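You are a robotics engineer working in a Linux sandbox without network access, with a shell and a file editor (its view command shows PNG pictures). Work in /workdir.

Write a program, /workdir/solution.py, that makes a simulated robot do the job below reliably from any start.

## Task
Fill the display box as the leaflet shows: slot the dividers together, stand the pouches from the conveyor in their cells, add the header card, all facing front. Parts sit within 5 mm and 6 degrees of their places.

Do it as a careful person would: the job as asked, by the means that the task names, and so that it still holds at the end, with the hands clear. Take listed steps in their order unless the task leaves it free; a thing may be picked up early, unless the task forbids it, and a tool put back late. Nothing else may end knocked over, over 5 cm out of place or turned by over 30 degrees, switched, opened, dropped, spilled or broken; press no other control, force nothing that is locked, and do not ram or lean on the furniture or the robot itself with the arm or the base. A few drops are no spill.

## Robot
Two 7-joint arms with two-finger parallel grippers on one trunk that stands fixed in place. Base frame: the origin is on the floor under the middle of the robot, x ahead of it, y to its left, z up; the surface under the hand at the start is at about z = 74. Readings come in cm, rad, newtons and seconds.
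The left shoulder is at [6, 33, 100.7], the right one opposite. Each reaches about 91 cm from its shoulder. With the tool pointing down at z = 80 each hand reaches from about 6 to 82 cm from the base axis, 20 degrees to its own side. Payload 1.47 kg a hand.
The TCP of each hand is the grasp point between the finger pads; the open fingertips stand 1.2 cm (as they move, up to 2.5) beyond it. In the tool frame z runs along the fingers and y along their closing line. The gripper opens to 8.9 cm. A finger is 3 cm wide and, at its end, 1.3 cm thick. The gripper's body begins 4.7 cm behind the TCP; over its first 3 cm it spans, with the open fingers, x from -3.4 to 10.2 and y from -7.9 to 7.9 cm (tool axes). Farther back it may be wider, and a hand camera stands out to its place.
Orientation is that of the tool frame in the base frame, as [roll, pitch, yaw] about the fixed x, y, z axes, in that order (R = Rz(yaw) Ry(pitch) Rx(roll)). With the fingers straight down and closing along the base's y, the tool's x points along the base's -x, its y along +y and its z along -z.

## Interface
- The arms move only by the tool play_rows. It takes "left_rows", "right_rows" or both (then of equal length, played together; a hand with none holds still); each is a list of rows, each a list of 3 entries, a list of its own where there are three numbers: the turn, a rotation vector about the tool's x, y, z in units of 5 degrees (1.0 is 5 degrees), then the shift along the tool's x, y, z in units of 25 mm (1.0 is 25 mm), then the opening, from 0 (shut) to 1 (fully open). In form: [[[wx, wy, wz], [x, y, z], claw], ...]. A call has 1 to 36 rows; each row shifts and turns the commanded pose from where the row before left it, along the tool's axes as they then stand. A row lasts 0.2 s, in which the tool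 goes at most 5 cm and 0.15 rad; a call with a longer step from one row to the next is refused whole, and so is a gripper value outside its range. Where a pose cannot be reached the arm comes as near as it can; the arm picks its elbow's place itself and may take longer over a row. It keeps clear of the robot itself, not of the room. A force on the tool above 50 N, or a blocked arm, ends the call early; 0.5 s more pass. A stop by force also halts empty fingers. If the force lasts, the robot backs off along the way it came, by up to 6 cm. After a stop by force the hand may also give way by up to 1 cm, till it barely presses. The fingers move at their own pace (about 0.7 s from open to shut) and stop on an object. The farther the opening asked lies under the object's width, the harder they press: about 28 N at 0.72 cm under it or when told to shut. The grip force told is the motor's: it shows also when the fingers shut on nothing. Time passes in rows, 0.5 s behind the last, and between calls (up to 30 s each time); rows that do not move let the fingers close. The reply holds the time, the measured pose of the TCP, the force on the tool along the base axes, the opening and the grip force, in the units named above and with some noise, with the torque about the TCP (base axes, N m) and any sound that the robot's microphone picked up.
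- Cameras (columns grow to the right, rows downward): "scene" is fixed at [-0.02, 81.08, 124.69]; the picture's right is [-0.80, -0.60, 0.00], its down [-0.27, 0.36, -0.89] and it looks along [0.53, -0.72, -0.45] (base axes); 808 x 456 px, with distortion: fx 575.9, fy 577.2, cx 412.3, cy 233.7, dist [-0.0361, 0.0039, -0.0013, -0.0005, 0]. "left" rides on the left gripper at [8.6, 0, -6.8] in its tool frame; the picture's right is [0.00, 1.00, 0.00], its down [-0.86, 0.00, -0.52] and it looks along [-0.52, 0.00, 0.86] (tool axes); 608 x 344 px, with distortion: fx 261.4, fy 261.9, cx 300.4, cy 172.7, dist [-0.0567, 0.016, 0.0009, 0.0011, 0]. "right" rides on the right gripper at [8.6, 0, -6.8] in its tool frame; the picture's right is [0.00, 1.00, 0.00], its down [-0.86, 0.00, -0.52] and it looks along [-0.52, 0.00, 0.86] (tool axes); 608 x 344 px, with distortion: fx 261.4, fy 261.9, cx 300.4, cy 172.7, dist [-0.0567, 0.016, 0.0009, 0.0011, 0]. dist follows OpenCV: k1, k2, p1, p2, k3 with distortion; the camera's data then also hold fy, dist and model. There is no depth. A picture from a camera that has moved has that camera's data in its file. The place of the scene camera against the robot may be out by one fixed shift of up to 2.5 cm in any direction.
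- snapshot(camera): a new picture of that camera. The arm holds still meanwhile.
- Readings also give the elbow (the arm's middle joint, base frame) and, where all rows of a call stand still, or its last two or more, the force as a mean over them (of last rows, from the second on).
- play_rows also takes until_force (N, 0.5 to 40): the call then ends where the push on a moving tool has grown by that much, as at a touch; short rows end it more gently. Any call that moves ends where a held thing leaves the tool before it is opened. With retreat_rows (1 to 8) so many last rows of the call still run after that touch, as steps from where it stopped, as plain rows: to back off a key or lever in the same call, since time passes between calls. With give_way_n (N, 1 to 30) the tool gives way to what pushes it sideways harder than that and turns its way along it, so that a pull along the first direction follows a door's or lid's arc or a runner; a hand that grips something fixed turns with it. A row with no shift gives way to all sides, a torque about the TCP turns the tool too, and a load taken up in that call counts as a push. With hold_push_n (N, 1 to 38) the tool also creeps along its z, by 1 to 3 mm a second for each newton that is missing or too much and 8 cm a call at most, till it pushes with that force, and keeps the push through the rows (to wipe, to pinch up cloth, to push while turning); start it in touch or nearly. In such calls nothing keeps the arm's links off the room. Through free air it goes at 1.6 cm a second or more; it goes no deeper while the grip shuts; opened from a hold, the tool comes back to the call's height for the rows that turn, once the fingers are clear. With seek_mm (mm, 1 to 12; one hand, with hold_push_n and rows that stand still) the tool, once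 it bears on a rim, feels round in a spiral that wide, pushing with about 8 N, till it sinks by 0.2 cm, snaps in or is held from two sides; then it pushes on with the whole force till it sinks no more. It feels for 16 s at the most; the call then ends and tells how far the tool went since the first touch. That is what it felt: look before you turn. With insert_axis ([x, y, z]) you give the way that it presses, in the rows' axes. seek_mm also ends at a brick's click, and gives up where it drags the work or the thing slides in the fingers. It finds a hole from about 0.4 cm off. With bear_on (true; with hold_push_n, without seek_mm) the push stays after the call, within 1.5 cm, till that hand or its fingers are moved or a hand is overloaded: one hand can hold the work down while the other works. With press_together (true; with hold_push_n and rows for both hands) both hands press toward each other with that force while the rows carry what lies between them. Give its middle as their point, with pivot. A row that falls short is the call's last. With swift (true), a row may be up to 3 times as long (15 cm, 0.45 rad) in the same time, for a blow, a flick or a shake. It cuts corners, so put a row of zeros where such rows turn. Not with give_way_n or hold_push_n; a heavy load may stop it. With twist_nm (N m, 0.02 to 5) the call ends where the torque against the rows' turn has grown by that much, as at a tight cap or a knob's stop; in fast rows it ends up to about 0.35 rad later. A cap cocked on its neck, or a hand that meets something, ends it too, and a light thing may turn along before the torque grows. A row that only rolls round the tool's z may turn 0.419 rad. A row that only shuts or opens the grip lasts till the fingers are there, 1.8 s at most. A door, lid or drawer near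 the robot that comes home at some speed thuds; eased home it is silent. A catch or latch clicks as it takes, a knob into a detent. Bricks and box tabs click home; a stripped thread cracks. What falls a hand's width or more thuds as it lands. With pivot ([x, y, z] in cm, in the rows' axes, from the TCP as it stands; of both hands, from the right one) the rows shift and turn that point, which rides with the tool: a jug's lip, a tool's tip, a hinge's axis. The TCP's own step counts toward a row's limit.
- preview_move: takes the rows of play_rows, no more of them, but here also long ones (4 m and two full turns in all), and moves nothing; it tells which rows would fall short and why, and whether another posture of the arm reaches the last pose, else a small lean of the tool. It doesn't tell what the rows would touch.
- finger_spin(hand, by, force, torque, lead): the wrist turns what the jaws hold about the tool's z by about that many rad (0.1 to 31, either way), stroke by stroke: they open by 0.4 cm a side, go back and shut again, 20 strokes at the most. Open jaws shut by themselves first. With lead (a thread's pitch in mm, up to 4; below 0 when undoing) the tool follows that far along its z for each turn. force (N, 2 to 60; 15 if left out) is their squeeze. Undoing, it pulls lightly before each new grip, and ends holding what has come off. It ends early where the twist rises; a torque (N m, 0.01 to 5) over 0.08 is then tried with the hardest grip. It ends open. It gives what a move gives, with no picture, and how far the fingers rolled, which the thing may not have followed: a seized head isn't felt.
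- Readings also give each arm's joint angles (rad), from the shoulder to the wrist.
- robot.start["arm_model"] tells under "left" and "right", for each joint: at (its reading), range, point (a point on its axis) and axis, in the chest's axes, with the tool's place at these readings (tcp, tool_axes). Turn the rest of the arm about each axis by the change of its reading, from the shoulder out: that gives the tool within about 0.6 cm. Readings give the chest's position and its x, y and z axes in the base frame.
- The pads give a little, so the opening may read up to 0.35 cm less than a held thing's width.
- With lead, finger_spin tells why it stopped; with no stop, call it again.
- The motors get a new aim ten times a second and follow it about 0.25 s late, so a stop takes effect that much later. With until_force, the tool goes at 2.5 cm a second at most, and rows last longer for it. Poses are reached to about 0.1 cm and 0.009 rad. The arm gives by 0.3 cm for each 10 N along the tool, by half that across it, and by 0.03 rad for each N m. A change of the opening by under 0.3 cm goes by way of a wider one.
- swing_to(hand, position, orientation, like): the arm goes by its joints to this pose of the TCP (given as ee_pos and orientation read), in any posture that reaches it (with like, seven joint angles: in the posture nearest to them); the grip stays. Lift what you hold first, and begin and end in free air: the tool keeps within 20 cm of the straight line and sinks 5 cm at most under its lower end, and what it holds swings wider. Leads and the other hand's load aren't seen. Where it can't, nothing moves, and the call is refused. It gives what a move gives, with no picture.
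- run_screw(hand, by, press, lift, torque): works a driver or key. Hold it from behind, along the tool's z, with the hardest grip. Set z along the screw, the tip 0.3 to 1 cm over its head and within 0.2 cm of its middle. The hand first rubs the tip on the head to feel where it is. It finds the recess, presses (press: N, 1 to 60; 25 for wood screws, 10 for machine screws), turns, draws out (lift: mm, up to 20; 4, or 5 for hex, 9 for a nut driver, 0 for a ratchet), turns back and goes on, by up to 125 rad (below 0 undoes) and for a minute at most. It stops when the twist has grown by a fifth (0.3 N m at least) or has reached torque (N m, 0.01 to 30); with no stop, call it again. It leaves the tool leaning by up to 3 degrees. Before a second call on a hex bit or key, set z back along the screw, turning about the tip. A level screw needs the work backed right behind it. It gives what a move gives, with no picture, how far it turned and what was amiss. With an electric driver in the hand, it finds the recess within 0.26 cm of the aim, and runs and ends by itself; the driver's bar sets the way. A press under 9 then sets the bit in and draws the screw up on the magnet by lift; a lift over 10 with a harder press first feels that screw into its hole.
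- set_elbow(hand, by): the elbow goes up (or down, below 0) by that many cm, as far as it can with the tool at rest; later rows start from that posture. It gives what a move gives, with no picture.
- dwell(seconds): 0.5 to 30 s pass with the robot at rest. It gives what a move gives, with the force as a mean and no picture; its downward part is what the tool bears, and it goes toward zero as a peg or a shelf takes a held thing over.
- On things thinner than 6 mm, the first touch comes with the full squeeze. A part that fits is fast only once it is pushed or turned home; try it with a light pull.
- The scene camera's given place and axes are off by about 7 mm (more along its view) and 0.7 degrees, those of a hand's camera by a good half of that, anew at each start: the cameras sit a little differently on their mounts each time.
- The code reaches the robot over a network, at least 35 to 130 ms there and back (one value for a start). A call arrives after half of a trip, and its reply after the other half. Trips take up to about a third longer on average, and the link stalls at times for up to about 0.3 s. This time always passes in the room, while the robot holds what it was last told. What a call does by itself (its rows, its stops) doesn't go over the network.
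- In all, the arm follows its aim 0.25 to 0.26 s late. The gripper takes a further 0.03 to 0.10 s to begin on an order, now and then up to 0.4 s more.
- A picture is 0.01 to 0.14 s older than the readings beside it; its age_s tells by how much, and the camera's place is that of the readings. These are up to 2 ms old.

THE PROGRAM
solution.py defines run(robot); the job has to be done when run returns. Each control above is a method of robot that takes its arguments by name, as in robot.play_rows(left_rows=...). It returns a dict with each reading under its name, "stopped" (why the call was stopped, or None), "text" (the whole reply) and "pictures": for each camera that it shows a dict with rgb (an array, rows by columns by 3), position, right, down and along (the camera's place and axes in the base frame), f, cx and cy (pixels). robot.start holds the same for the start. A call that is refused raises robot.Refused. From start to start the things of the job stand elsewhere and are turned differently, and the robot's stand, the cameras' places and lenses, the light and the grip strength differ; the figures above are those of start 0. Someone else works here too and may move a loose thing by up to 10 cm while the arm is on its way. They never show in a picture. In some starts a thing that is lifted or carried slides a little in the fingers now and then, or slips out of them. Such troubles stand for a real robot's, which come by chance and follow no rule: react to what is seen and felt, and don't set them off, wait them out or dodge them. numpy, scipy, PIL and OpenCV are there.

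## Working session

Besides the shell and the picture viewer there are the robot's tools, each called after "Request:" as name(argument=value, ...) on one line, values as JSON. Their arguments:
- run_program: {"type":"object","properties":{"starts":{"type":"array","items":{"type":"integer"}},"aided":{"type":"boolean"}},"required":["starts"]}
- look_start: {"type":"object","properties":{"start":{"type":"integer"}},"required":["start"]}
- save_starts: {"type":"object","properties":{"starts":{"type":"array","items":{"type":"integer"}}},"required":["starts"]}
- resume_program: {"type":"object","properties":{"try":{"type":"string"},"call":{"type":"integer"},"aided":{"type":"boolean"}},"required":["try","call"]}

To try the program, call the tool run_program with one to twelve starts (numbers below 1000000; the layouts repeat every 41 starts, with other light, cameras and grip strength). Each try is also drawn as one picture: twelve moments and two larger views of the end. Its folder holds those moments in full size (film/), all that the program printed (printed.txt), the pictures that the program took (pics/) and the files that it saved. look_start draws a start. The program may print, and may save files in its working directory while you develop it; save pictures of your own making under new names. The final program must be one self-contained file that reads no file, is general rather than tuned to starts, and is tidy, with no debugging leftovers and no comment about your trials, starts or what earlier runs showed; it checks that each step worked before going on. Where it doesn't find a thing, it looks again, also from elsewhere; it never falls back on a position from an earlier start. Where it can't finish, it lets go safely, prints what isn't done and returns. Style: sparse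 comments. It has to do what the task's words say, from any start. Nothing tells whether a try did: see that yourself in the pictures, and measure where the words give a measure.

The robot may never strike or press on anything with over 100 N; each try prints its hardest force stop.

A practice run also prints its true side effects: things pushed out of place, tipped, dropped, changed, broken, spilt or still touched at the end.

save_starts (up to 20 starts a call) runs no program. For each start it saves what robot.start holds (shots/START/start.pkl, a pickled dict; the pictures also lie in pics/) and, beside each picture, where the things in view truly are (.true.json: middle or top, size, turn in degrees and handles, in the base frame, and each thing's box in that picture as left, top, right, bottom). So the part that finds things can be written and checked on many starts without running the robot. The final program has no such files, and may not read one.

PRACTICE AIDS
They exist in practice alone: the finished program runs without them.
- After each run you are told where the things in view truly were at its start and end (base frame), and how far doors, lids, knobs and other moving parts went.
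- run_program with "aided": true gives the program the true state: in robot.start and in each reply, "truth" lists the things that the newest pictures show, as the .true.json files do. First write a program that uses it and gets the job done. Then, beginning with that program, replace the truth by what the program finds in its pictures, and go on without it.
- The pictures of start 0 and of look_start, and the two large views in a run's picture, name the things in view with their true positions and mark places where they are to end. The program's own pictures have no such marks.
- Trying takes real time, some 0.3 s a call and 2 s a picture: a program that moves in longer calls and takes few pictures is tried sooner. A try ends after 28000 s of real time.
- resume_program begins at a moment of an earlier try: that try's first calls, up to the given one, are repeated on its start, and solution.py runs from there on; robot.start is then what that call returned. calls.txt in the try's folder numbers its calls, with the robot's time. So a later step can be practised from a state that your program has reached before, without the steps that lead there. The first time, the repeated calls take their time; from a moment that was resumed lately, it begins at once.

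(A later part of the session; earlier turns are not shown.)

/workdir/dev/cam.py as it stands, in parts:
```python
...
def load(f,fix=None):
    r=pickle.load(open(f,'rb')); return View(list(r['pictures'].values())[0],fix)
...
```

```bash
cd /workdir; cat src/e_plan.py; cat dev/hook.py dev/inject.py dev/stage.py dev/cfg.py dev/log.sh dev/brief.sh dev/sub.py
```

```text
MARGIN = 1.3


def clearance(blocks, poses, obstacles):
    poses = np.reshape(poses, (-1, 6))
    return blocks.room(poses[:, :3], attitude(poses), obstacles)


class Router:
    """Free ways for the hand's blocks from start to end. toll(points) makes some places dearer."""

    def __init__(self, arm, start, end, blocks, obstacles, toll=None):
        self.arm, self.ends, self.blocks, self.obstacles = arm, np.array([start, end]), blocks, obstacles
        self.room = clearance(blocks, self.ends, obstacles)
        self.strain = max(0, arm.strain(self.ends).max() + 0.3)
        self.toll = toll or (lambda points: np.ones(points.shape[:-1]))
        self.grace = 0

    def allows(self, poses, gaps):
        """Within the grace distance of an end that is itself tight, the way may be as tight."""
        away = np.linalg.norm(poses[..., None, :3] - self.ends[:, :3], axis=-1)
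        needed = self.room - 0.1 + np.clip(0.3 - self.room, 0, 0.3 * away) + 0.2 * np.maximum(away - self.grace, 0)
        ok = gaps >= np.minimum(needed.min(-1), MARGIN)
        if ok.any():
            ok[ok] = self.arm.strain(poses[ok]) <= self.strain
        return ok

    def is_free(self, a, b):
        poses = between(a, b, 1.2, 5)
        return self.allows(poses, clearance(self.blocks, poses, self.obstacles)).all()

    def free_points(self, ticks, angles):
        points = lattice(ticks)
        gaps = self.blocks.placed(np.zeros(3), attitude(angles)).gap_field(self.obstacles, ticks)
        return self.allows(np.concatenate([points, np.broadcast_to(angles, points.shape)], -1), gaps)

    def cheapest(self, spare):
        """Through a grid: at the first attitude, then turning on the spot, then at the last one."""
        low, high = self.ends[:, :3].min(0) - [spare + 4, spare, 0], self.ends[:, :3].max(0) + [spare / 2, spare, spare + 4]
        ticks = [np.union1d(np.arange(low[k] + 0.01, high[k], 1.7), self.ends[:, k]) for k in range(3)]
        points = lattice(ticks)
        free = np.array([self.free_points(ticks, end[3:]) for end in self.ends])
        nodes = np.full(free.shape, -1)
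        nodes[free] = np.arange(free.sum())
        poses = np.concatenate([np.c_[points[f], np.tile(end[3:], (f.sum(), 1))] for f, end in zip(free, self.ends)])
        turning = free[:, ::2, ::2, ::2].all(0)
        for pose in between(np.r_[0, 0, 0, self.ends[0, 3:]], np.r_[0, 0, 0, self.ends[1, 3:]], 1, 15)[:-1]:
            turning &= self.free_points([t[::2] for t in ticks], pose[3:])
        links = [nodes[:, ::2, ::2, ::2][:, turning]]
        for step in list(itertools.product((-1, 0, 1), repeat=3))[:13]:
            pair = np.array([nodes[(..., *(slice(max(s * d, 0), min(s * d, 0) or None) for d in step))] for s in (1, -1)])
            links.append(pair[:, (pair >= 0).all(0)])
        a, b = np.concatenate(links, 1)
        costs = np.linalg.norm(poses[a, :3] - poses[b, :3], axis=1) * self.toll(poses[:, :3])[a] + 1e-3
        first, node = (nodes[(e, *(np.searchsorted(ticks[k], self.ends[e, k]) for k in range(3)))] for e in (0, 1))
        before = dijkstra(coo_matrix((costs, (a, b)), (len(poses),) * 2), False, first, return_predecessors=True)[1]
        path = []
        while node >= 0:
            path.insert(0, node)
            node = before[node]
        return poses[path] if path[:1] == [first] else None

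    def price(self, poses):
        return np.linalg.norm(np.diff(poses[:, :3], axis=0), axis=1) @ self.toll(poses[1:, :3])

    def corners(self):
        """The way as a few straight legs, or None."""
        for self.grace, spare in ((2.5, 9), (9, 9), (9, 22)):
            if self.is_free(*self.ends):
                return [self.ends[1]]
            path = self.cheapest(spare)
            if path is not None:
                break
        else:
            return None
        corners, i = [], 0
        while i < len(path) - 1:
            i = next((j for j in range(len(path) - 1, i + 1, -1)
                      if self.price(np.vstack([path[i], between(path[i], path[j], 1.7, 360)])) < 1.1 * self.price(path[i:j + 1]) + 1
                      and self.is_free(path[i], path[j])), i + 1)
            corners.append(path[i])
        return corners


def viewpoints(arm, thing, distances, obstacles, screens, unlike, rng):
    """Poses from which the arm's camera shows the thing well, and not as the pictures in unlike do: (merit, pose)."""
    n = 700
    R = attitude(np.c_[rng.uniform(0, 360, n), rng.uniform(-28, 30, n), np.zeros(n)])
    sight = unit(np.c_[np.full(n, -0.35), rng.uniform(-0.7, 0.7, n), np.ones(n)]) * rng.uniform(*distances, (n, 1))
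    poses = arm.poses(thing.p - (R @ (arm.camera + sight)[..., None])[..., 0], R)
    poses = poses[(arm.strain(poses) < -0.5) & (arm.posture(poses)[0] < 40)]
    if len(poses):
        poses = poses[clearance(hand_blocks(FULL_OPEN), poses, obstacles) > MARGIN + 0.3]
    if not len(poses):
        return []
    R = attitude(poses)
    eyes = poses[:, :3] + R @ arm.camera
    k = rng.permutation(len(thing.point))[:48]
    rays = thing.world(thing.point[k]) - eyes[:, None]
    distance, rays = np.linalg.norm(rays, axis=2), unit(rays)
    q = rays @ R
    framed = (q[..., 0] < -0.02 * q[..., 2]) & (q[..., 0] > -0.78 * q[..., 2]) & (np.abs(q[..., 1]) < q[..., 2] - 0.4 * q[..., 0])
    shown = framed & (screens.hit(eyes[:, None], rays) > distance - 0.9)
    size = shown * thing.area[k] * np.maximum(-(rays * (thing.normal[k] @ thing.R.T)).sum(2), 0) / distance
    merit = np.log(size.sum(1) + 1e-3) + 4 * framed.mean(1) - 0.15 * np.maximum(arm.strain(poses) + 3, 0)
    merit -= 0.01 * np.linalg.norm(poses[:, :3] - arm.aim[:3], axis=1) + 0.002 * np.abs(poses[:, 3:] - arm.aim[3:]).sum(1)
    for picture in unlike:
        merit -= 2 * np.exp(-(1 - unit(eyes - thing.p) @ unit(picture.frame()[0] - thing.p)) / 0.15)
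    return [(merit[k], poses[k]) for k in np.argsort(-merit)[:5]]


class Grasps:
    """Ways to grip a part, from rows of (the tool's pose in the part's frame as it comes, the same once it holds, cost).

    width: what the fingers then hold. openings: those to come with. plunge: how much deeper to go, till the fingertips touch.
    """

    def __init__(self, rows, width, openings, plunge=0.0):
        self.p, self.R, self.held_p, self.held_R, self.cost = map(np.array, zip(*((*a, *b, cost) for a, b, cost in rows)))
        self.width, self.openings, self.plunge = width, openings, plunge

    def __getitem__(self, k):
        some = copy.copy(self)
        some.p, some.R, some.held_p, some.held_R, some.cost = (a[k] for a in (self.p, self.R, self.held_p, self.held_R, self.cost))
        return some

    def frames(self, p, R):
        return p + (R @ self.p[..., None])[..., 0], R @ self.R

    def poses(self, arm, p, R):
        return arm.poses(*self.frames(p, R))

    def opening(self, p, R, obstacles, margin=0.2):
        """For each, the widest opening with which the hand can come to the part there; 0 if there is none."""
        p, R = self.frames(p, R)
        widest = np.zeros(len(p))
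        left = np.flatnonzero(hand_blocks(self.width).room(p, R, obstacles) > margin - 0.18)
        for width in sorted(self.openings, reverse=True):
            k = left[widest[left] == 0]
            for back in (0, 2, 4):
                k = k[hand_blocks(width).room(p[k] - back * R[k, :, 2], R[k], obstacles) > margin]
            widest[k] = width
        return widest


def pinch(point, inward, tilt, yaw, depth, skew=0):
    """The tool's pose with its fingers on both faces, that deep over the edge at point, as it comes and once it holds.

    inward is an angle from down. Fingers that come askew to the faces swing the part into line as they lift it.
    """
    edge = turn("x", inward)
    half = (depth - np.sin(np.radians(abs(tilt)))) / 2
    frames = [edge @ turn("y", angle) @ attitude([yaw, tilt, 0]) for angle in (skew, 0)]
    return [(point - edge @ UP * half + R[:, 2] * (half / np.cos(np.radians(tilt)) - finger_tip(0)), R) for R in frames]


@functools.lru_cache(None)
def top_pinches(kind):
    """The grasps with which a part goes into its place."""
    pouch, half = kind == "pouch", make_part(kind).half
    sides = (0, -1.7, 1.7) if pouch else np.arange(-2, 3) * ROW_PITCH
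    rows = [(*pinch(np.array([0, y, half[2]]), 0, tilt, yaw, depth), 0.05 * abs(tilt) + 2 * bool(y) + 0.1 * abs(y) + 3 - depth)
            for y, tilt, yaw, depth in itertools.product(sides, range(-35, 36, 5), (90, 270), (1.55,) if pouch else (3.2, 1.9))
            if abs(y) < half[1] - 1.5]
    return Grasps(rows, 0.3, (3.5, 2.2) if pouch else (2.0, 1.4))


def edge_pinches(thing, skew, depths, openings):
    """The fingers on both faces: anywhere round a card's edge, or on a pouch's seal."""
    _, y, z = thing.half
    if thing.kind == "pouch":
        spots = [((0, s * y, z + 0.1), -90 * s) for s in (-1, 1)] + [((0, s * (y - 0.6), z), 0) for s in (-1, 1)]
    else:
        spots = [((0, u, s * z), 90 - 90 * s) for s in (-1, 1) for u in np.linspace(0.8 - y, y - 0.8, int(1.6 * y))]
        spots += [((0, s * y, v), -90 * s) for s in (-1, 1) for v in np.linspace(0.8 - z, z - 0.8, int(z))]
    tilts = range(-30, 31, 15) if skew else range(-60, 61, 15)
    rows = [(*pinch(np.array(point), inward, tilt, yaw, depth, angle), 0.03 * abs(tilt) + 0.1 * np.linalg.norm(point) + 3 - depth + skew / 15)
            for (point, inward), tilt, yaw, depth, angle in itertools.product(spots, tilts, (90, 270), depths, {skew, -skew})]
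    return Grasps(rows, 0.3, openings)


def clamps(width, closing, spots, depths, openings, plunge=0.0):
    """The fingers on two opposite sides of a part that is that wide along its closing axis, from all round."""
    base = {"x": turn("z", 90), "y": EYE3, "z": turn("x", 90)}[closing]
    rows = []
    for spot, depth, flip, angle in itertools.product(spots, depths, (0, 180), range(0, 360, 15)):
        R = base @ turn("y", angle) @ turn("z", flip)
        pose = spot + R[:, 2] * (depth - finger_tip(width)), R
        if not plunge or abs(R[0, 2]) > (0.99 if depth < 0.5 else 0.7):
            rows.append((pose, pose, 3 - depth + 0.1 * np.linalg.norm(spot)))
    return Grasps(rows, width, openings, plunge)


@functools.lru_cache(None)
def rescue_grasps(kind):
    """Sets of grasps for a part that has fallen."""
    thing = make_part(kind)
    if kind == "pouch":
        sets = [edge_pinches(thing, 0, (1.7,), (3.5, 2.2, 1.4)), edge_pinches(thing, 25, (1.7,), (3.5, 2.4)),
                clamps(4.7, "y", [z * UP for z in (-3, -1, 1)], (0.5, 0.9, 1.8), (FULL_OPEN, 7.8)),
                clamps(3.2, "x", [-3.2 * UP], (0.4, 1.5), (5.5, 4.4))]
    else:
        sets = [edge_pinches(thing, 0, (3, 1.7), (3.5, 2.2, 1.4)), edge_pinches(thing, 17, (2,), (3.5, 2.0)),
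                edge_pinches(thing, 32, (2,), (3.5, 2.5)), edge_pinches(thing, 47, (2.4,), (4.2, 3.3))]
    if "divider" in kind:
        spots = [y * EYE3[1] for y in np.linspace(1 - thing.half[1], thing.half[1] - 1, 11)]
        sets.append(clamps(2 * thing.half[2], "z", spots, (-0.35, 0.3, 1.2), (6.8, 6.2), 0.8))
    return [grasps[wrist_blocks(grasps.width).room(grasps.p, grasps.R, thing.blocks) > 0.3] for grasps in sets]


# ---- development logging ----
import pickle, time as _time, traceback
np.set_printoptions(precision=2, suppress=True, linewidth=200)
class _Spy:
    def __init__(s, robot):
        s.r = robot; s.start = robot.start; s.Refused = robot.Refused; s.truth = []; s.t = 0; s.n = 0; s.np = 0; s.hooks = []
        s.note(robot.start)
    def note(s, r):
        s.truth = r.get('truth', s.truth); s.t = r.get('time', s.t)
    def __getattr__(s, k):
        def f(**kw):
            r = getattr(s.r, k)(**kw); s.n += 1; s.note(r)
            ex = [x for x in r['text'].split('\n') if x.startswith('heard')]
            if ex: _log('HEARD', ex)
            if k == 'snapshot':
                c = kw['camera']; shot = dict(r['pictures'][c]); rgb = shot.pop('rgb'); s.np += 1
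                j = _S['job']; a = j.arms[c == 'right']
                cv2.imwrite(f'p{s.np:03d}.png', rgb[:, :, ::-1])
                pickle.dump(dict(shot=shot, truth=r.get('truth'), hand=c, mount=a.mount.copy(), frame=a.frame(), width=float(a.read('width')), call=s.n,
                                 other=j.arms[c == 'left'].solid().__dict__, things=[(t.name, t.p, t.R) for t in [j.box] + j.cards + j.pouches]), open(f'p{s.np:03d}.pkl', 'wb'))
            if k == 'set_elbow': _log('elbow', kw, r[kw['hand'] + '_elbow'])
            return r
        return f
_S = {}
def _log(*a):
    r = _S['robot']; print(f'{r.t:6.1f} c{r.n} p{r.np}', *a)
_NAMES = {'long divider': 'long', 'short divider': 'short', 'header card': 'header', 'pouch': 'mini pouch', 'box': 'display box'}
def _true(t):
    c = [u for u in _S['robot'].truth if _NAMES[t.kind] in u['name']]
    if t.p is None or not c: return None
    p = t.p + ([.4, 0, 3.7] if t.kind == 'box' else 0)
    return min(c, key=lambda u: np.linalg.norm(p - u['centre'])), p
def _cmp(t):
    if t.p is None: return f'{t.name} None'
    yaw = np.degrees(np.arctan2(t.R[1, 1], t.R[0, 1])) - 180; tilt = np.degrees(np.arccos(np.clip(t.R[2, 2], -1, 1)))
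    b = _S['job'].box
    s = f'{t.name} at {b.local(t.p).round(1) if t is not b else t.p} y{wrap(yaw):.0f} t{tilt:.0f}'
    r = _true(t)
    if r: u, p = r; s += f" ERR {p - u['centre']} dy{wrap(yaw - u['yaw']):.0f} T{u['tilt']}"
    return s
def _wrap(cls, name, after):
    f = getattr(cls, name)
    def g(self, *a, **k):
        t0 = _time.process_time(); r = f(self, *a, **k); s = after(self, r, *a, **k)
        if s is not None: _log(name, s, f'[{_time.process_time() - t0:.1f}s]')
        return r
    setattr(cls, name, g)
def _play(a, r, poses, **k):
    j = np.degrees(a.read('joint angles')); sp, ro, be = a.posture(a.aim)
    if not r and 'left the tool' not in str(a.last['stopped']) and not ('until_force' in k and a.last['stopped']) or (abs(a.roll() - ro) > 25 and abs(a.roll()) > 140):
        return f"{a.name} {'ok' if r else 'FAIL'} {a.last['stopped']} want {poses[-1]} off {a.measured() - poses[-1]} spare {sp:.1f} roll {a.roll():.0f}/{ro:.0f} bend {j[5]:.0f}/{be:.0f}"
_wrap(Arm, 'play', _play)
_wrap(Workplace, 'fit_box', lambda j, r, P, s, **k: f"{r:.2f} {_cmp(j.box)} yaw {np.degrees(np.arctan2(j.box.R[1,0],j.box.R[0,0])):.2f}" + (f" {j.arms[0].mount} {j.arms[1].mount} doubt {j.box.doubt}" if 'mounts' in k else '') if len(P) > 1 else None)
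_wrap(Workplace, 'find_delivered', lambda j, r, t, P: _cmp(t))
_wrap(Workplace, 'confirm', lambda j, r, t, P, *a: None if r else f'NO {_cmp(t)} {np.round(agreement(t, P, j.others(t)), 2)}')
_wrap(Workplace, 'locate', lambda j, r, t, *a: f'{_cmp(t)} doubt {t.doubt[[0,1,4,5]]}')
def _odd(t):
    b = _S['job'].box; o = []
    for u in _S['robot'].truth:
        q = b.local(np.array(u['centre']))
        if _NAMES[t.kind] in u['name'] and (u['tilt'] > 4 or not any(v is not t and v.p is not None and np.linalg.norm(v.p - u['centre']) < 1 for v in _S['job'].cards + _S['job'].pouches)): o.append(f"{q.round(1)} y{u['yaw']:.0f} T{u['tilt']}")
    return o
_wrap(Workplace, 'search', lambda j, r, t, *a: ' | '.join(f'{s:.0f} {j.box.local(p).round(1)} t{np.degrees(np.arccos(R[2,2])):.0f}' for s, p, R in r[:2]) + f' TRUE {_odd(t)}')
_wrap(Workplace, 'has_stayed', lambda j, r, t, P: None if r else f'NO {_cmp(t)} {np.round(agreement(t, [P], j.others(t)), 2)}')
_wrap(Workplace, 'pin_down', lambda j, r, t, *a: f'{r} {_cmp(t)}')
_wrap(Workplace, 'travel', lambda j, r, a, g: None if r else f'NO {a.name} {a.aim} -> {g}')
_wrap(Workplace, 'look', lambda j, r, t, *a: None if r else f'NO {t.name}')
_wrap(Job, 'relay_plan', lambda j, r, t, w: f'{r and (round(r.cost,1), r.arm.name, r.grasp.width, round(angle_between(r.grasp.R, r.grasp.held_R)), j.box.local(r.goal[0]).round())}'.replace('array','').replace('np.float64',''))
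_wrap(Job, 'put_aside', lambda j, r, a: f'{j.box.local(a.aim[:3])}')
_wrap(Job, 'slide', lambda j, r, t: f'{r} {_cmp(t)}')
_wrap(Job, 'check_hold', lambda j, r, a: f'{a.load and _cmp(a.load)}')
_wrap(Job, 'recheck_pouches', lambda j, r, P: ' '.join(_cmp(t).split('ERR')[-1] for t in P))
_wrap(Job, 'take', lambda j, r, t, P, p: f"{r} {p.arm.name} {p.arm.aim[3:].round()} {_cmp(t)} w{p.arm.read('width')} {[t.name for t in j.strayed] or ''}")
def _held(j, a):
    j.follow_load(a); return f"{_cmp(a.load)} w{a.read('width')}"
_wrap(Job, 'carry', lambda j, r, a, g: f'{r} {_held(j, a)}')
_wrap(Job, 'lower', lambda j, r, a, *x: f"{r:.2f} F{a.read('wrist_force')} " + (_held(j, a) if a.load else ''))
_wrap(Arm, 'grip', lambda a, r, w: (_S.update(gt=_S['robot'].t, gp=a.aim.copy()) if w == 0 else None))
def _slip(a, r):
    if r and _S.get('said') != _S['gt']:
        _S['said'] = _S['gt']; return f"SLIP {a.load.name} after {_S['robot'].t - _S['gt']:.1f} s, moved {(a.measured() - _S['gp'])[:3]}"
_wrap(Arm, 'has_lost', _slip)
_wrap(Router, 'corners', lambda r, c: f'{[_S["job"].box.local(p[:3]).round().tolist() for p in [r.ends[0]] + c]}'.replace('.0', '') if c and r.arm.load and _S.get('routes') else None if c else f'NONE {r.ends} {r.room} {r.strain}')
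_Job_init = Job.__init__
def _init(self, robot):
    _S['job'] = self; _Job_init(self, robot)
Job.__init__ = _init
_run = run
def run(robot):
    _S['robot'] = _Spy(robot)
    try:
        _run(_S['robot'])
    except Exception:
        traceback.print_exc(file=__import__('sys').stdout)
    _log('END cpu', round(_time.process_time()))
    print(' ' * 2500)

# ---- practice only: let go on purpose during a carry ----
_CFG = dict(chance=0.5, only=None, salt=0, times=(2.0, 5.8), kinds='lsph')
_I = dict(rng=None, at=None, tried=set())
_carry = Job.carry
def _carry2(j, arm, goal):
    if _I['rng'] is None: _I['rng'] = np.random.default_rng([int(abs(v) * 100) for v in j.robot.start['left_ee_pos']] + [_CFG['salt']])
    if id(arm.load) not in _I['tried'] and arm.load.kind[0] in _CFG['kinds']:
        _I['tried'].add(id(arm.load))
        if _I['rng'].random() < _CFG['chance']: _I['at'] = _S['gt'] + _I['rng'].uniform(*_CFG['times'])
    r = _carry(j, arm, goal); _I['at'] = None
    return r
Job.carry = _carry2
def _rows(s, **kw):
    f = _Spy.__getattr__(s, 'play_rows'); key = [k for k in kw if k.endswith('_rows')][0]; rows = kw[key]
    if _I['at'] is not None and _I['at'] < s.t + .2 * len(rows) + .5:
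        i = int(np.clip((_I['at'] - s.t) / .2 - 1, 0, min(30, len(rows) - 1))); _I['at'] = None; _log('DROP on purpose')
        f(**{key: rows[:i] + [[w, v, .13] for w, v, c in rows[i:i + 2]] + [[[0] * 3, [0] * 3, .13]] * 3})
        return dict(f(**{key: [[[0] * 3, [0] * 3, 0]]}), stopped='the held thing left the tool')
    return f(**kw)
_Spy.play_rows = _rows
_fit = Job.fit
def _fit2(j, t):
    try: _fit(j, t); _log('FITTED', _cmp(t))
    except Stuck as e:
        _log('STUCK', e, _cmp(t))
        for a in j.arms:
            if a.load: j.put_aside(a)
        if 'divider' in t.kind and _CFG['only'] is None and _CFG.get('strict'): raise
Job.fit = _fit2
_assign = Job.assign
Job.assign = lambda j: [t for k, t in enumerate(_assign(j)) if _CFG['only'] is None or k in _CFG['only']]


# ---- practice only: put a part down somewhere awkward, as if it had slipped ----
_STARTS = {0: [40.3, 22.7, 108.1, 37.5, -11.4, 107.4], 1: [42.8, 34.1, 101.1, 50.1, -2.6, 108.3], 2: [41.3, 20.8, 108.1, 44.5, -12.6, 102.1], 3: [46.8, 37.2, 109.3, 38.8, -5.1, 109.1], 4: [34.8, 18.0, 110.2, 37.6, -10.8, 106.8], 5: [41.7, 20.0, 105.5, 41.7, -20.0, 102.0], 6: [38.3, 26.0, 106.7, 45.0, -10.7, 105.0], 7: [38.7, 30.8, 105.7, 45.1, -10.5, 104.3], 8: [43.5, 15.7, 103.5, 34.1, -19.2, 111.0], 9: [42.6, 18.1, 104.6, 42.1, -19.3, 102.9], 10: [38.0, 9.5, 107.4, 41.6, -20.3, 104.0], 11: [44.0, 14.2, 100.2, 35.1, -60.5, 110.4], 12: [40.2, 23.0, 108.1, 42.7, -17.8, 106.1], 13: [42.5, 18.4, 103.9, 32.9, -62.7, 111.3], 14: [39.1, 24.7, 107.3, 44.7, -12.1, 103.1], 15: [45.5, 34.5, 105.8, 44.5, -12.8, 100.6], 16: [42.9, 17.4, 101.0, 39.5, -24.0, 105.8], 17: [42.4, 18.4, 100.8, 41.0, -21.5, 105.3], 18: [36.3, 28.7, 111.6, 37.3, -11.8, 111.1], 19: [41.2, 21.0, 104.5, 34.7, -18.2, 110.1], 20: [38.0, 26.4, 110.9, 38.0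, -9.4, 108.2], 21: [43.7, 23.5, 110.1, 42.1, -19.2, 106.6], 22: [42.6, 32.2, 101.6, 46.1, -4.1, 110.2], 23: [40.9, 21.6, 104.6, 43.0, -17.3, 107.1], 24: [36.9, 13.1, 108.9, 42.7, -17.8, 108.0], 25: [40.2, 23.0, 106.4, 44.6, -12.5, 101.8], 26: [40.4, 22.6, 103.9, 43.1, -16.8, 106.9], 27: [36.3, 14.6, 111.6, 42.9, -17.3, 100.6], 28: [40.0, 23.2, 108.0, 44.8, -11.8, 103.2], 29: [38.2, 8.8, 111.5, 41.8, -19.9, 104.5], 30: [46.6, 64.8, 101.1, 41.5, -20.4, 107.2], 31: [35.1, 60.5, 100.8, 41.1, -21.2, 109.2], 32: [40.7, 22.1, 105.9, 37.9, -9.9, 108.2], 33: [38.5, 25.8, 110.8, 37.4, -11.5, 109.6], 34: [42.4, 18.6, 101.5, 41.1, -21.3, 104.2], 35: [35.0, 60.6, 103.7, 41.8, -19.9, 106.5], 36: [43.9, 30.4, 102.2, 38.1, -8.9, 108.0], 37: [35.8, 15.8, 111.2, 42.0, -19.5, 101.7], 38: [36.8, 13.4, 108.3, 41.1, -21.3, 102.6], 39: [39.3, 24.4, 106.9, 45.6, -8.0, 102.0], 40: [35.8, 15.9, 108.7, 42.4, -18.6, 107.6]}
_STAGE = {}
_G = dict(todo=None, order=None)
_assign = Job.assign
def _assign2(j):
    order = _assign(j); s = j.robot.start; here = np.r_[s['left_ee_pos'], s['right_ee_pos']]
    n = min(_STARTS, key=lambda k: np.abs(here - _STARTS[k]).sum()); plan = _STAGE[n]; _log('START', n)
    _G['todo'] = {id(order[k]): v for k, v in plan.items() if v}
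    return [order[k] for k in plan]
Job.assign = _assign2
_carry = Job.carry
def _carry2(j, arm, goal):
    spec = _G['todo'].pop(id(arm.load), None); t = arm.load
    if spec is None: return _carry(j, arm, goal)
    x, y, foot, yaw, lean = spec; best = None
    for flip in (0, 180):
        R = j.box.R @ turn('z', yaw + flip) @ turn('y', lean * (-1 if flip else 1)); low = t.hull[np.argsort(t.hull @ R[2])[:2]].mean(0) * [0, 0, 1]
        p = j.box.world(np.array([x, y, foot])) - R @ low; pose = j.holding_at(arm, p, R); c = arm.strain(pose) + 3 * bool(flip) * (t.kind in ('pouch', 'header card'))
        if best is None or c < best[0]: best = c, pose
    r = _carry(j, arm, raised(best[1], 2)) and arm.move(best[1], step=1); j.follow_load(arm); _log('STAGED', r, spec)
    arm.load = None; arm.grip(3.5); arm.move(backed(arm.aim, 4.5), step=2); arm.grip(0); arm.load = t
    return False
Job.carry = _carry2
_fit = Job.fit
def _fit2(j, t):
    try: _fit(j, t); _log('FITTED', _cmp(t))
    except Stuck as e:
        _log('STUCK', e, _cmp(t))
        for a in j.arms:
            if a.load: j.put_aside(a)
Job.fit = _fit2
_beginnings = Job.beginnings
def _beginnings2(j, t, arm, *a):
    cost, coming = _beginnings(j, t, arm, *a); spec = _G['todo'].get(id(t))
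    return cost + (20 if spec and arm.side * (spec[1] + j.box.p[1]) < 0 else 0), coming
Job.beginnings = _beginnings2
# order: 0,1 long; 2,3 short; 4.. pouches; 13 header.   (x, y of the foot, height of the foot, yaw, lean: top toward +x of that yaw)
_STAGE.update({
 16: {0: None, 1: None, 2: (0, -14, 1.5, 90, -22), 3: (0, -18.5, .5, 90, -22), 4: (-3, -40, 1.2, 90, -35)},
 18: {0: None, 1: (-3, 30.5, 3.2, 0, -20), 2: (0, -27, 3.2, 60, -22), 13: (4.5, 30.5, 3.1, 0, -14)},
 19: {0: (-2, 16.5, .6, 90, 15), 1: None, 2: (1, -14, 1.5, 90, -22), 4: (9, -20, 1, 0, -35), 5: (17, 0, 7, 0, -35)},
})
#!/bin/bash
# log.sh run: the lines that tell of drops and recovery
for r in /workdir/runs/$1*; do echo "== $(basename $r)"; grep -v '^ *$' $r/printed.txt | grep -v " lower \| carry \| locate \|take True.* w0\.[23][0-9]* *\[\|find_delivered\| elbow \|fit_box\|DROP on${X:+\|$X}" | sed 's/doubt.*\] \[/[/; s/ \[[0-9.]*s\]$//; s/  */ /g; s/ divider at//; s/ pouch at//; s/^ *[0-9.]* c[0-9]* //; s/\[ /[/g' | cut -c1-${W:-170} | tail -${N:-45}; done
#!/bin/bash
# brief.sh run: only the unusual lines
for r in /workdir/runs/$1*; do echo "== $(basename $r)"; grep -v '^ *$' $r/printed.txt | grep -v ' lower \| carry True\| locate \|take True\|find_delivered\| elbow \|fit_box\|left the tool' | cut -c1-${2:-220} | tail -${3:-25}; done
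def sub(f,*pairs):
    f='/workdir/'+f; s=open(f).read()
    for a,b in pairs:
        assert s.count(a)==1,(f,a,s.count(a)); s=s.replace(a,b)
    open(f,'w').write(s)
def cut(f,a,b,new=''):
    f='/workdir/'+f; s=open(f).read(); i=s.index(a); j=s.index(b,i) if b else len(s); open(f,'w').write(s[:i]+new+s[j:])
```

```bash
cd /workdir; ls runs | tail -12; r=runs/020_start16; ls $r | head -20; grep -v '^ *$' $r/printed.txt | grep -v "find_delivered\| elbow " | sed 's/ \[[0-9.]*s\]$//; s/  */ /g' | cut -c1-200 | head -75
```

```text
018_start17
018_start18
018_start19
018_start20
018_start21
018_start22
018_start23
019_start0
019_start1
020_start16
020_start18
020_start19
calls.txt
film
film.png
p001.pkl
p001.png
p002.pkl
p002.png
p003.pkl
p003.png
p004.pkl
p004.png
p005.pkl
p005.png
p006.pkl
p006.png
p007.pkl
p007.png
p008.pkl
p008.png
p009.pkl
 0.0 c0 p0 fit_box 0.68 box at [42.01 -5.56 74. ] y-90 t0 ERR [ 0.01 -0.56 0. ] dy0 T0 yaw 0.02
 21.6 c12 p5 fit_box 0.93 box at [42.05 -5. 74. ] y-90 t0 ERR [0.05 0. 0. ] dy-0 T0 yaw -0.06 [0. 0. 0. 0. 0. 0.] [ 0.43 -0.48 -0.44 -0.04 -0.18 0.33] doubt [0.01 0.02 0. 0. 0. 0.09]
 47.0 c29 p13 fit_box 0.92 box at [42.05 -5.02 74. ] y-90 t0 ERR [ 0.05 -0.02 0. ] dy0 T0 yaw 0.06 [ 0.26 0. 0.57 -0.12 0.02 -0.17] [ 0.37 -0.5 -0.46 -0.06 -0.04 0.29] doubt [0.01 0.01 0. 0. 0. 0.06]
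 55.0 c35 p16 START 16
 94.7 c39 p18 locate long divider at [-5.5 30.5 3.5] y-90 t0 ERR [-0. -0.02 0.05] dy0 T0 doubt [0.01 0.03 0.39 0.07]
 109.0 c44 p19 take True left [270. 0. 1.] long divider at [-5.5 30.5 3.5] y-90 t1 ERR [ 0. -0.02 -0.05] dy0 T1 w0.26 
 115.0 c46 p19 carry True long divider at [ 2.2 -0. 10.2] y-90 t0 ERR [0.04 0.04 0.01] dy0 T0 w0.26
 125.0 c54 p20 lower 0.07 F[ 0.2 -1.1 0.2] long divider at [2.5 0. 3.2] y-90 t0 ERR [ 0.03 -0.02 -0.03] dy0 T0 w0.26
 132.1 c60 p20 lower -0.04 F[-0.8 -0.9 1.2] 
 133.3 c61 p20 FITTED long divider at [2.3 0. 3.1] y-90 t0 ERR [-0.1 -0.02 0. ] dy0 T0
 150.3 c66 p22 locate long divider at [-0.1 30.5 3.5] y-90 t0 ERR [-0.03 -0.04 0.05] dy0 T0 doubt [0.01 0.03 0.41 0.08]
 162.1 c72 p23 take True left [270. -0. 1.] long divider at [-0.1 30.5 3.5] y-90 t1 ERR [-0.02 -0.04 -0.05] dy0 T1 w0.26 
 167.4 c74 p23 carry True long divider at [-2.4 0.1 9.9] y-90 t0 ERR [-0.15 0.23 6.81] dy0 T0 w0.4
 169.4 c77 p24 has_lost SLIP long divider after 7.3 s, moved [ -2.07 -30.49 6.52]
 170.3 c78 p24 lower 6.24 F[ 0.4 -0.3 0.5] long divider at [-2.4 -0. 9.3] y-90 t0 ERR [0.07 0.17 6.24] dy0 T0 w0.0
 180.1 c84 p24 lower -0.04 F[ 0.4 -0.6 1.6] 
 181.4 c85 p24 FITTED long divider at [-2.5 0. 3.1] y-90 t0 ERR [-0.09 0.17 0. ] dy0 T0
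 194.2 c90 p26 locate short divider at [ -3.2 -27. 3.5] y-90 t1 ERR [ 0.08 -0.04 -0.05] dy-0 T0 doubt [0.03 0.02 0.69 0.2 ]
 209.6 c95 p27 take True right [270. 0. 0.] short divider at [ -3.2 -27. 3.5] y-90 t0 ERR [-0.05 -0.06 -0.05] dy0 T1 w0.28 
 216.1 c97 p27 carry True short divider at [ 0. -15. 6.] y-180 t22 ERR [-0.13 0.01 0.03] dy0 T22 w0.28
 217.0 c98 p27 STAGED True (0, -14, 1.5, 90, -22)
 220.3 c101 p27 has_lost SLIP short divider after 0.0 s, moved [ 0. -0. -0.]
 229.9 c107 p29 search 344 [ 0.4 -16.7 0.5] t101 | 344 [ 0.4 -16.6 0.2] t75 TRUE ['[ 0.3 -16.7 0.8] y-178 T103']
 238.2 c111 p31 pin_down True short divider at [ 0.4 -16.7 0.8] y1 t104 ERR [ 0.06 -0.03 -0.02] dy179 T103
 238.2 c111 p31 locate short divider at [ 0.4 -16.7 0.8] y1 t104 ERR [ 0.06 -0.03 -0.02] dy179 T103 doubt [0.03 0.02 0.89 0.34]
 238.2 c111 p31 relay_plan None
 270.6 c117 p31 slide True short divider at [ -4.9 -16.3 0.8] y1 t104 ERR [-4.26 0.18 -0.02] dy-179 T104
 275.9 c121 p33 pin_down True short divider at [ -0.7 -16.5 0.7] y0 t104 ERR [-0.01 -0.03 -0.09] dy-180 T104
 275.9 c121 p33 locate short divider at [ -0.7 -16.5 0.7] y0 t104 ERR [-0.01 -0.03 -0.09] dy-180 T104 doubt [0.04 0.02 1.13 0.33]
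 275.9 c121 p33 relay_plan None
 302.8 c127 p33 slide True short divider at [ -5.5 -17.5 0.7] y0 t104 ERR [-4.38 -1.02 -0.09] dy-180 T104
 312.3 c132 p35 pin_down True short divider at [ -1.1 -16.6 0.7] y0 t104 ERR [ 0.04 -0.09 -0.08] dy-180 T104
 312.3 c132 p35 locate short divider at [ -1.1 -16.6 0.7] y0 t104 ERR [ 0.04 -0.09 -0.08] dy-180 T104 doubt [0.03 0.02 1.26 0.38]
 312.3 c132 p35 relay_plan None
 337.2 c136 p35 slide True short divider at [-10.7 -17.6 0.7] y0 t104 ERR [-8.82 -0.52 -0.08] dy-176 T102
 345.8 c141 p37 pin_down True short divider at [ -3.6 -17.2 1.1] y173 t95 ERR [-1.78 -0.09 0.25] dy-3 T102
 345.8 c141 p37 locate short divider at [ -3.6 -17.2 1.1] y173 t95 ERR [-1.78 -0.09 0.25] dy-3 T102 doubt [0.15 0.29 1.53 1.73]
 345.8 c141 p37 relay_plan None
 365.4 c145 p37 slide True short divider at [ -9.4 -16.8 1.1] y173 t95 ERR [-5.11 -0.41 0.25] dy-6 T104
 374.5 c150 p39 pin_down True short divider at [ -4.3 -16.5 0.9] y180 t104 ERR [-0.06 -0.13 0.05] dy1 T104
 374.5 c150 p39 locate short divider at [ -4.3 -16.5 0.9] y180 t104 ERR [-0.06 -0.13 0.05] dy1 T104 doubt [0.03 0.02 0.82 0.28]
 374.5 c150 p39 relay_plan ((7.9), 'left', (5.5), 0, ([ 3., -33., 14.]))
 391.4 c157 p40 take False left [ -1. 1. -14.] short divider at [ -4.3 -16.5 0.8] y180 t104 ERR [-0.14 -0.81 -0.15] dy7 T104 w6.8 
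 399.8 c162 p42 pin_down True short divider at [ -4.1 -15.7 0.9] y-6 t104 ERR [ 0.07 -0.05 -0.07] dy-179 T104
 399.8 c162 p42 locate short divider at [ -4.1 -15.7 0.9] y-6 t104 ERR [ 0.07 -0.05 -0.07] dy-179 T104 doubt [0.03 0.02 0.73 0.22]
 399.8 c162 p42 relay_plan ((7.9), 'left', (5.5), 0, ([ -1., -38., 14.]))
 416.2 c168 p43 take True left [173. -1. 14.] short divider at [ -4.1 -15.7 0.9] y-7 t104 ERR [ 0.08 -0.05 -0.09] dy178 T103 w5.55 
 428.5 c170 p43 carry True short divider at [ -0.5 -38.4 13.4] y-32 t49 ERR [-0.02 -0.2 0.02] dy179 T48 w5.55
 437.4 c176 p45 check_hold short divider at [ -0.4 -38.2 13.5] y-31 t47 ERR [ 0.05 -0.04 -0.04] dy-180 T48
 453.4 c183 p46 take True right [165. 27. 43.] short divider at [ -0.4 -38.2 13.5] y-31 t48 ERR [ 0.06 -0.04 -0.03] dy-180 T48 w0.34 
 472.7 c185 p46 carry True short divider at [-0.1 3.9 10.1] y0 t0 ERR [-0. 0.05 -0.1 ] dy-180 T0 w0.27
 478.8 c192 p47 lower 3.48 F[0.1 0.1 1.9] short divider at [0. 4. 6.6] y-0 t0 ERR [ 0. -0.04 -0.02] dy180 T0 w0.27
 486.6 c200 p48 lower 3.49 F[-0.1 -0.7 1.5] short divider at [0.1 4. 6.6] y-0 t0 ERR [ 0.04 0.03 -0.11] dy180 T0 w0.27
 495.6 c209 p48 lower 3.47 F[0.1 0.9 0.7] short divider at [-0. 4. 6.6] y-0 t0 ERR [ 0.03 0.05 -0.13] dy180 T0 w0.27
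 504.1 c217 p48 lower 3.46 F[0.7 0.3 1.5] short divider at [0.2 4.1 6.6] y-0 t0 ERR [ 0.01 0.04 -0.14] dy180 T0 w0.27
 513.2 c226 p48 lower 3.49 F[-0.3 0.5 1.4] short divider at [0.2 4.2 6.6] y-0 t0 ERR [ 0.02 0.04 -0.11] dy180 T0 w0.27
 522.3 c235 p48 lower 3.48 F[ 0.4 -0.3 0.5] short divider at [0.1 3.9 6.6] y0 t0 ERR [ 0. 0.03 -0.02] dy-180 T0 w0.27
 530.8 c243 p48 lower 3.47 F[-0.6 -1.1 2.6] short divider at [-0.2 3.9 6.6] y0 t0 ERR [ 0.07 -0. -0.03] dy-180 T0 w0.27
 535.5 c247 p48 lower 6.27 F[0.2 0.5 2.2] short divider at [0.3 4. 9.4] y-0 t0 ERR [ 0. -0.04 -0.03] dy180 T0 w0.27
 541.8 c250 p48 carry True short divider at [ -3.3 -27.2 6.7] y-90 t1 ERR [-0.02 -0.02 -0.09] dy-180 T1 w0.27
 546.7 c254 p48 put_aside [ -3.25 -26.56 11.85]
 553.7 c258 p50 locate short divider at [ -3.2 -26.9 5.3] y-90 t2 ERR [-0. 0.03 1.67] dy-180 T0 doubt [0.06 0.02 1.12 0.23]
 565.5 c263 p51 take True right [270. 0. 3.] short divider at [ -3.1 -26.9 5.3] y-90 t3 ERR [0.05 0.03 1.66] dy180 T3 w0.3 
 571.7 c265 p51 carry True short divider at [ 0.1 4. 10.6] y0 t1 ERR [-2.32 0.84 1.53] dy175 T34 w0.8
 575.8 c270 p52 lower 7.64 F[-1.9 -6.6 5.8] short divider at [ 0.3 4. 10.7] y-0 t1 ERR [-2.41 0.6 1.54] dy175 T30 w0.65
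 580.6 c276 p53 lower 7.77 F[-0.8 -6.1 4.9] short divider at [ 0.4 4. 10.9] y0 t1 ERR [-2.43 0.42 1.67] dy175 T28 w0.56
 585.2 c281 p53 lower 7.80 F[ 0.1 -2.5 2.9] short divider at [ 0.3 4.2 10.9] y-0 t1 ERR [-2.49 0.08 1.6 ] dy180 T24 w0.33
 589.9 c286 p53 lower 6.90 F[ 0.5 -0.5 -0.7] short divider at [ 0.2 4.1 10. ] y-0 t0 ERR [-2.43 0.05 0.7 ] dy180 T24 w0.3
 593.1 c289 p53 lower 6.88 F[ 0.2 -0.3 1.1] short divider at [ 0. 4.1 10. ] y-0 t0 ERR [-2.42 0. 0.68] dy180 T25 w0.3
 596.2 c292 p53 lower 6.83 F[-0.4 -0.7 0.8] short divider at [0. 3.8 9.9] y-0 t0 ERR [-2.4 -0.04 0.63] dy180 T25 w0.3
 599.4 c295 p53 lower 6.85 F[-0.4 -0.9 1.8] short divider at [-0.2 4. 9.9] y-0 t0 ERR [-2.48 0.03 0.65] dy180 T25 w0.3
 603.3 c299 p53 lower 6.89 F[-1.1 0.4 0.2] short divider at [ 0.3 4. 10. ] y-0 t0 ERR [-2.45 -0.05 0.69] dy180 T25 w0.3
 609.6 c302 p53 play right FAIL None want [ 39.02 -32.18 82.53 270.01 -0.01 0.84] off [ 0.91 0.17 0.56 0.04 0.69 -2.31] spare 38.3 roll 83/90 bend 35/35
 612.3 c304 p53 carry False short divider at [ -2.3 -27.2 7.4] y-90 t2 ERR [-0.05 2.42 0.7 ] dy-178 T25 w0.39
 615.7 c307 p53 put_aside [ -2.55 -27.32 13.93]
```

```bash
cd /workdir; python3 - <<'P'
import cv2,numpy as np,pickle,glob
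r='runs/020_start16/'
ims=[cv2.imread(r+f'p{n:03d}.png') for n in (17,25,44,47)]
out=np.vstack([np.hstack(ims[:2]),np.hstack(ims[2:])])
cv2.imwrite('dev/v.png',cv2.resize(out,None,fx=1.5,fy=1.5,interpolation=cv2.INTER_CUBIC))
for run in sorted(glob.glob('runs/018_*')):
    f=sorted(glob.glob(run+'/p*.pkl'))
    for g in f[::-1]:
        d=pickle.load(open(g,'rb'))
        t=[u for u in d['truth'] if 'divider' in u['name']]
        b=[u for u in d['truth'] if 'display box' in u['name']]
        if len(t)==4 and b:
            c=np.array(b[0]['centre'])-[.4,0,3.7]
            print(run[-7:],[(np.round(np.array(u['centre'])-c,2).tolist(),u['yaw']) for u in t]); break
print(t[0]); print(t[-1]); print(b)
P
```

```text
start16 [([2.5, 0.1, 3.1], -90.0), ([0.2, 3.9, 3.2], 180.0), ([-2.2, 0.1, 3.1], -90.0), ([-0.5, -16.1, 0.9], 180.0)]
start17 [([2.4, 0.0, 3.1], -90.0), ([0.0, 4.0, 3.1], -180.0), ([-2.3, 0.0, 3.1], -90.0), ([0.1, -3.9, 3.1], -180.0)]
start18 [([2.3, 0.0, 3.1], -90.0), ([0.0, 3.9, 3.1], 0.0), ([-2.4, -0.1, 3.1], -90.0), ([-2.4, -16.3, 0.8], 0.0)]
start19 [([2.3, 0.2, 3.1], -90.0), ([0.0, 4.1, 3.1], -180.0), ([-2.4, 0.2, 3.1], -90.0), ([0.1, -3.8, 3.1], -180.0)]
start20 [([2.5, -0.1, 3.1], -90.0), ([0.2, 3.9, 3.1], 0.0), ([-2.2, -0.1, 3.1], -90.0), ([0.2, -4.0, 3.1], 0.0)]
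start21 [([2.3, 0.0, 3.1], -90.0), ([0.0, 3.9, 3.1], -180.0), ([-2.4, 0.0, 3.1], -90.0), ([0.0, -4.0, 3.1], -180.0)]
start22 [([2.3, -0.1, 3.1], -90.0), ([0.0, 3.9, 3.1], 180.0), ([-2.4, -0.1, 3.1], -90.0), ([0.0, -4.0, 3.1], -180.0)]
start23 [([2.4, 0.0, 3.1], -90.0), ([0.1, 3.9, 3.1], -180.0), ([-2.3, 0.0, 3.1], -90.0), ([0.2, -4.0, 3.1], -180.0)]
{'name': 'long divider strip', 'centre': [49.5, 0.0, 77.1], 'size': [24.7, 0.3, 5.5], 'yaw': -90.0, 'tilt': 0, 'foot_top_z': [74.4, 79.9]}
{'name': 'short divider strip', 'centre': [47.3, -4.0, 77.1], 'size': [13.5, 0.3, 5.5], 'yaw': -180.0, 'tilt': 0, 'foot_top_z': [74.4, 79.9]}
[{'name': 'display box', 'centre': [47.5, 0.0, 77.7], 'size': [25.6, 15.2, 7.5], 'yaw': -90.0, 'tilt': 0, 'foot_top_z': [74.0, 81.5]}]
```

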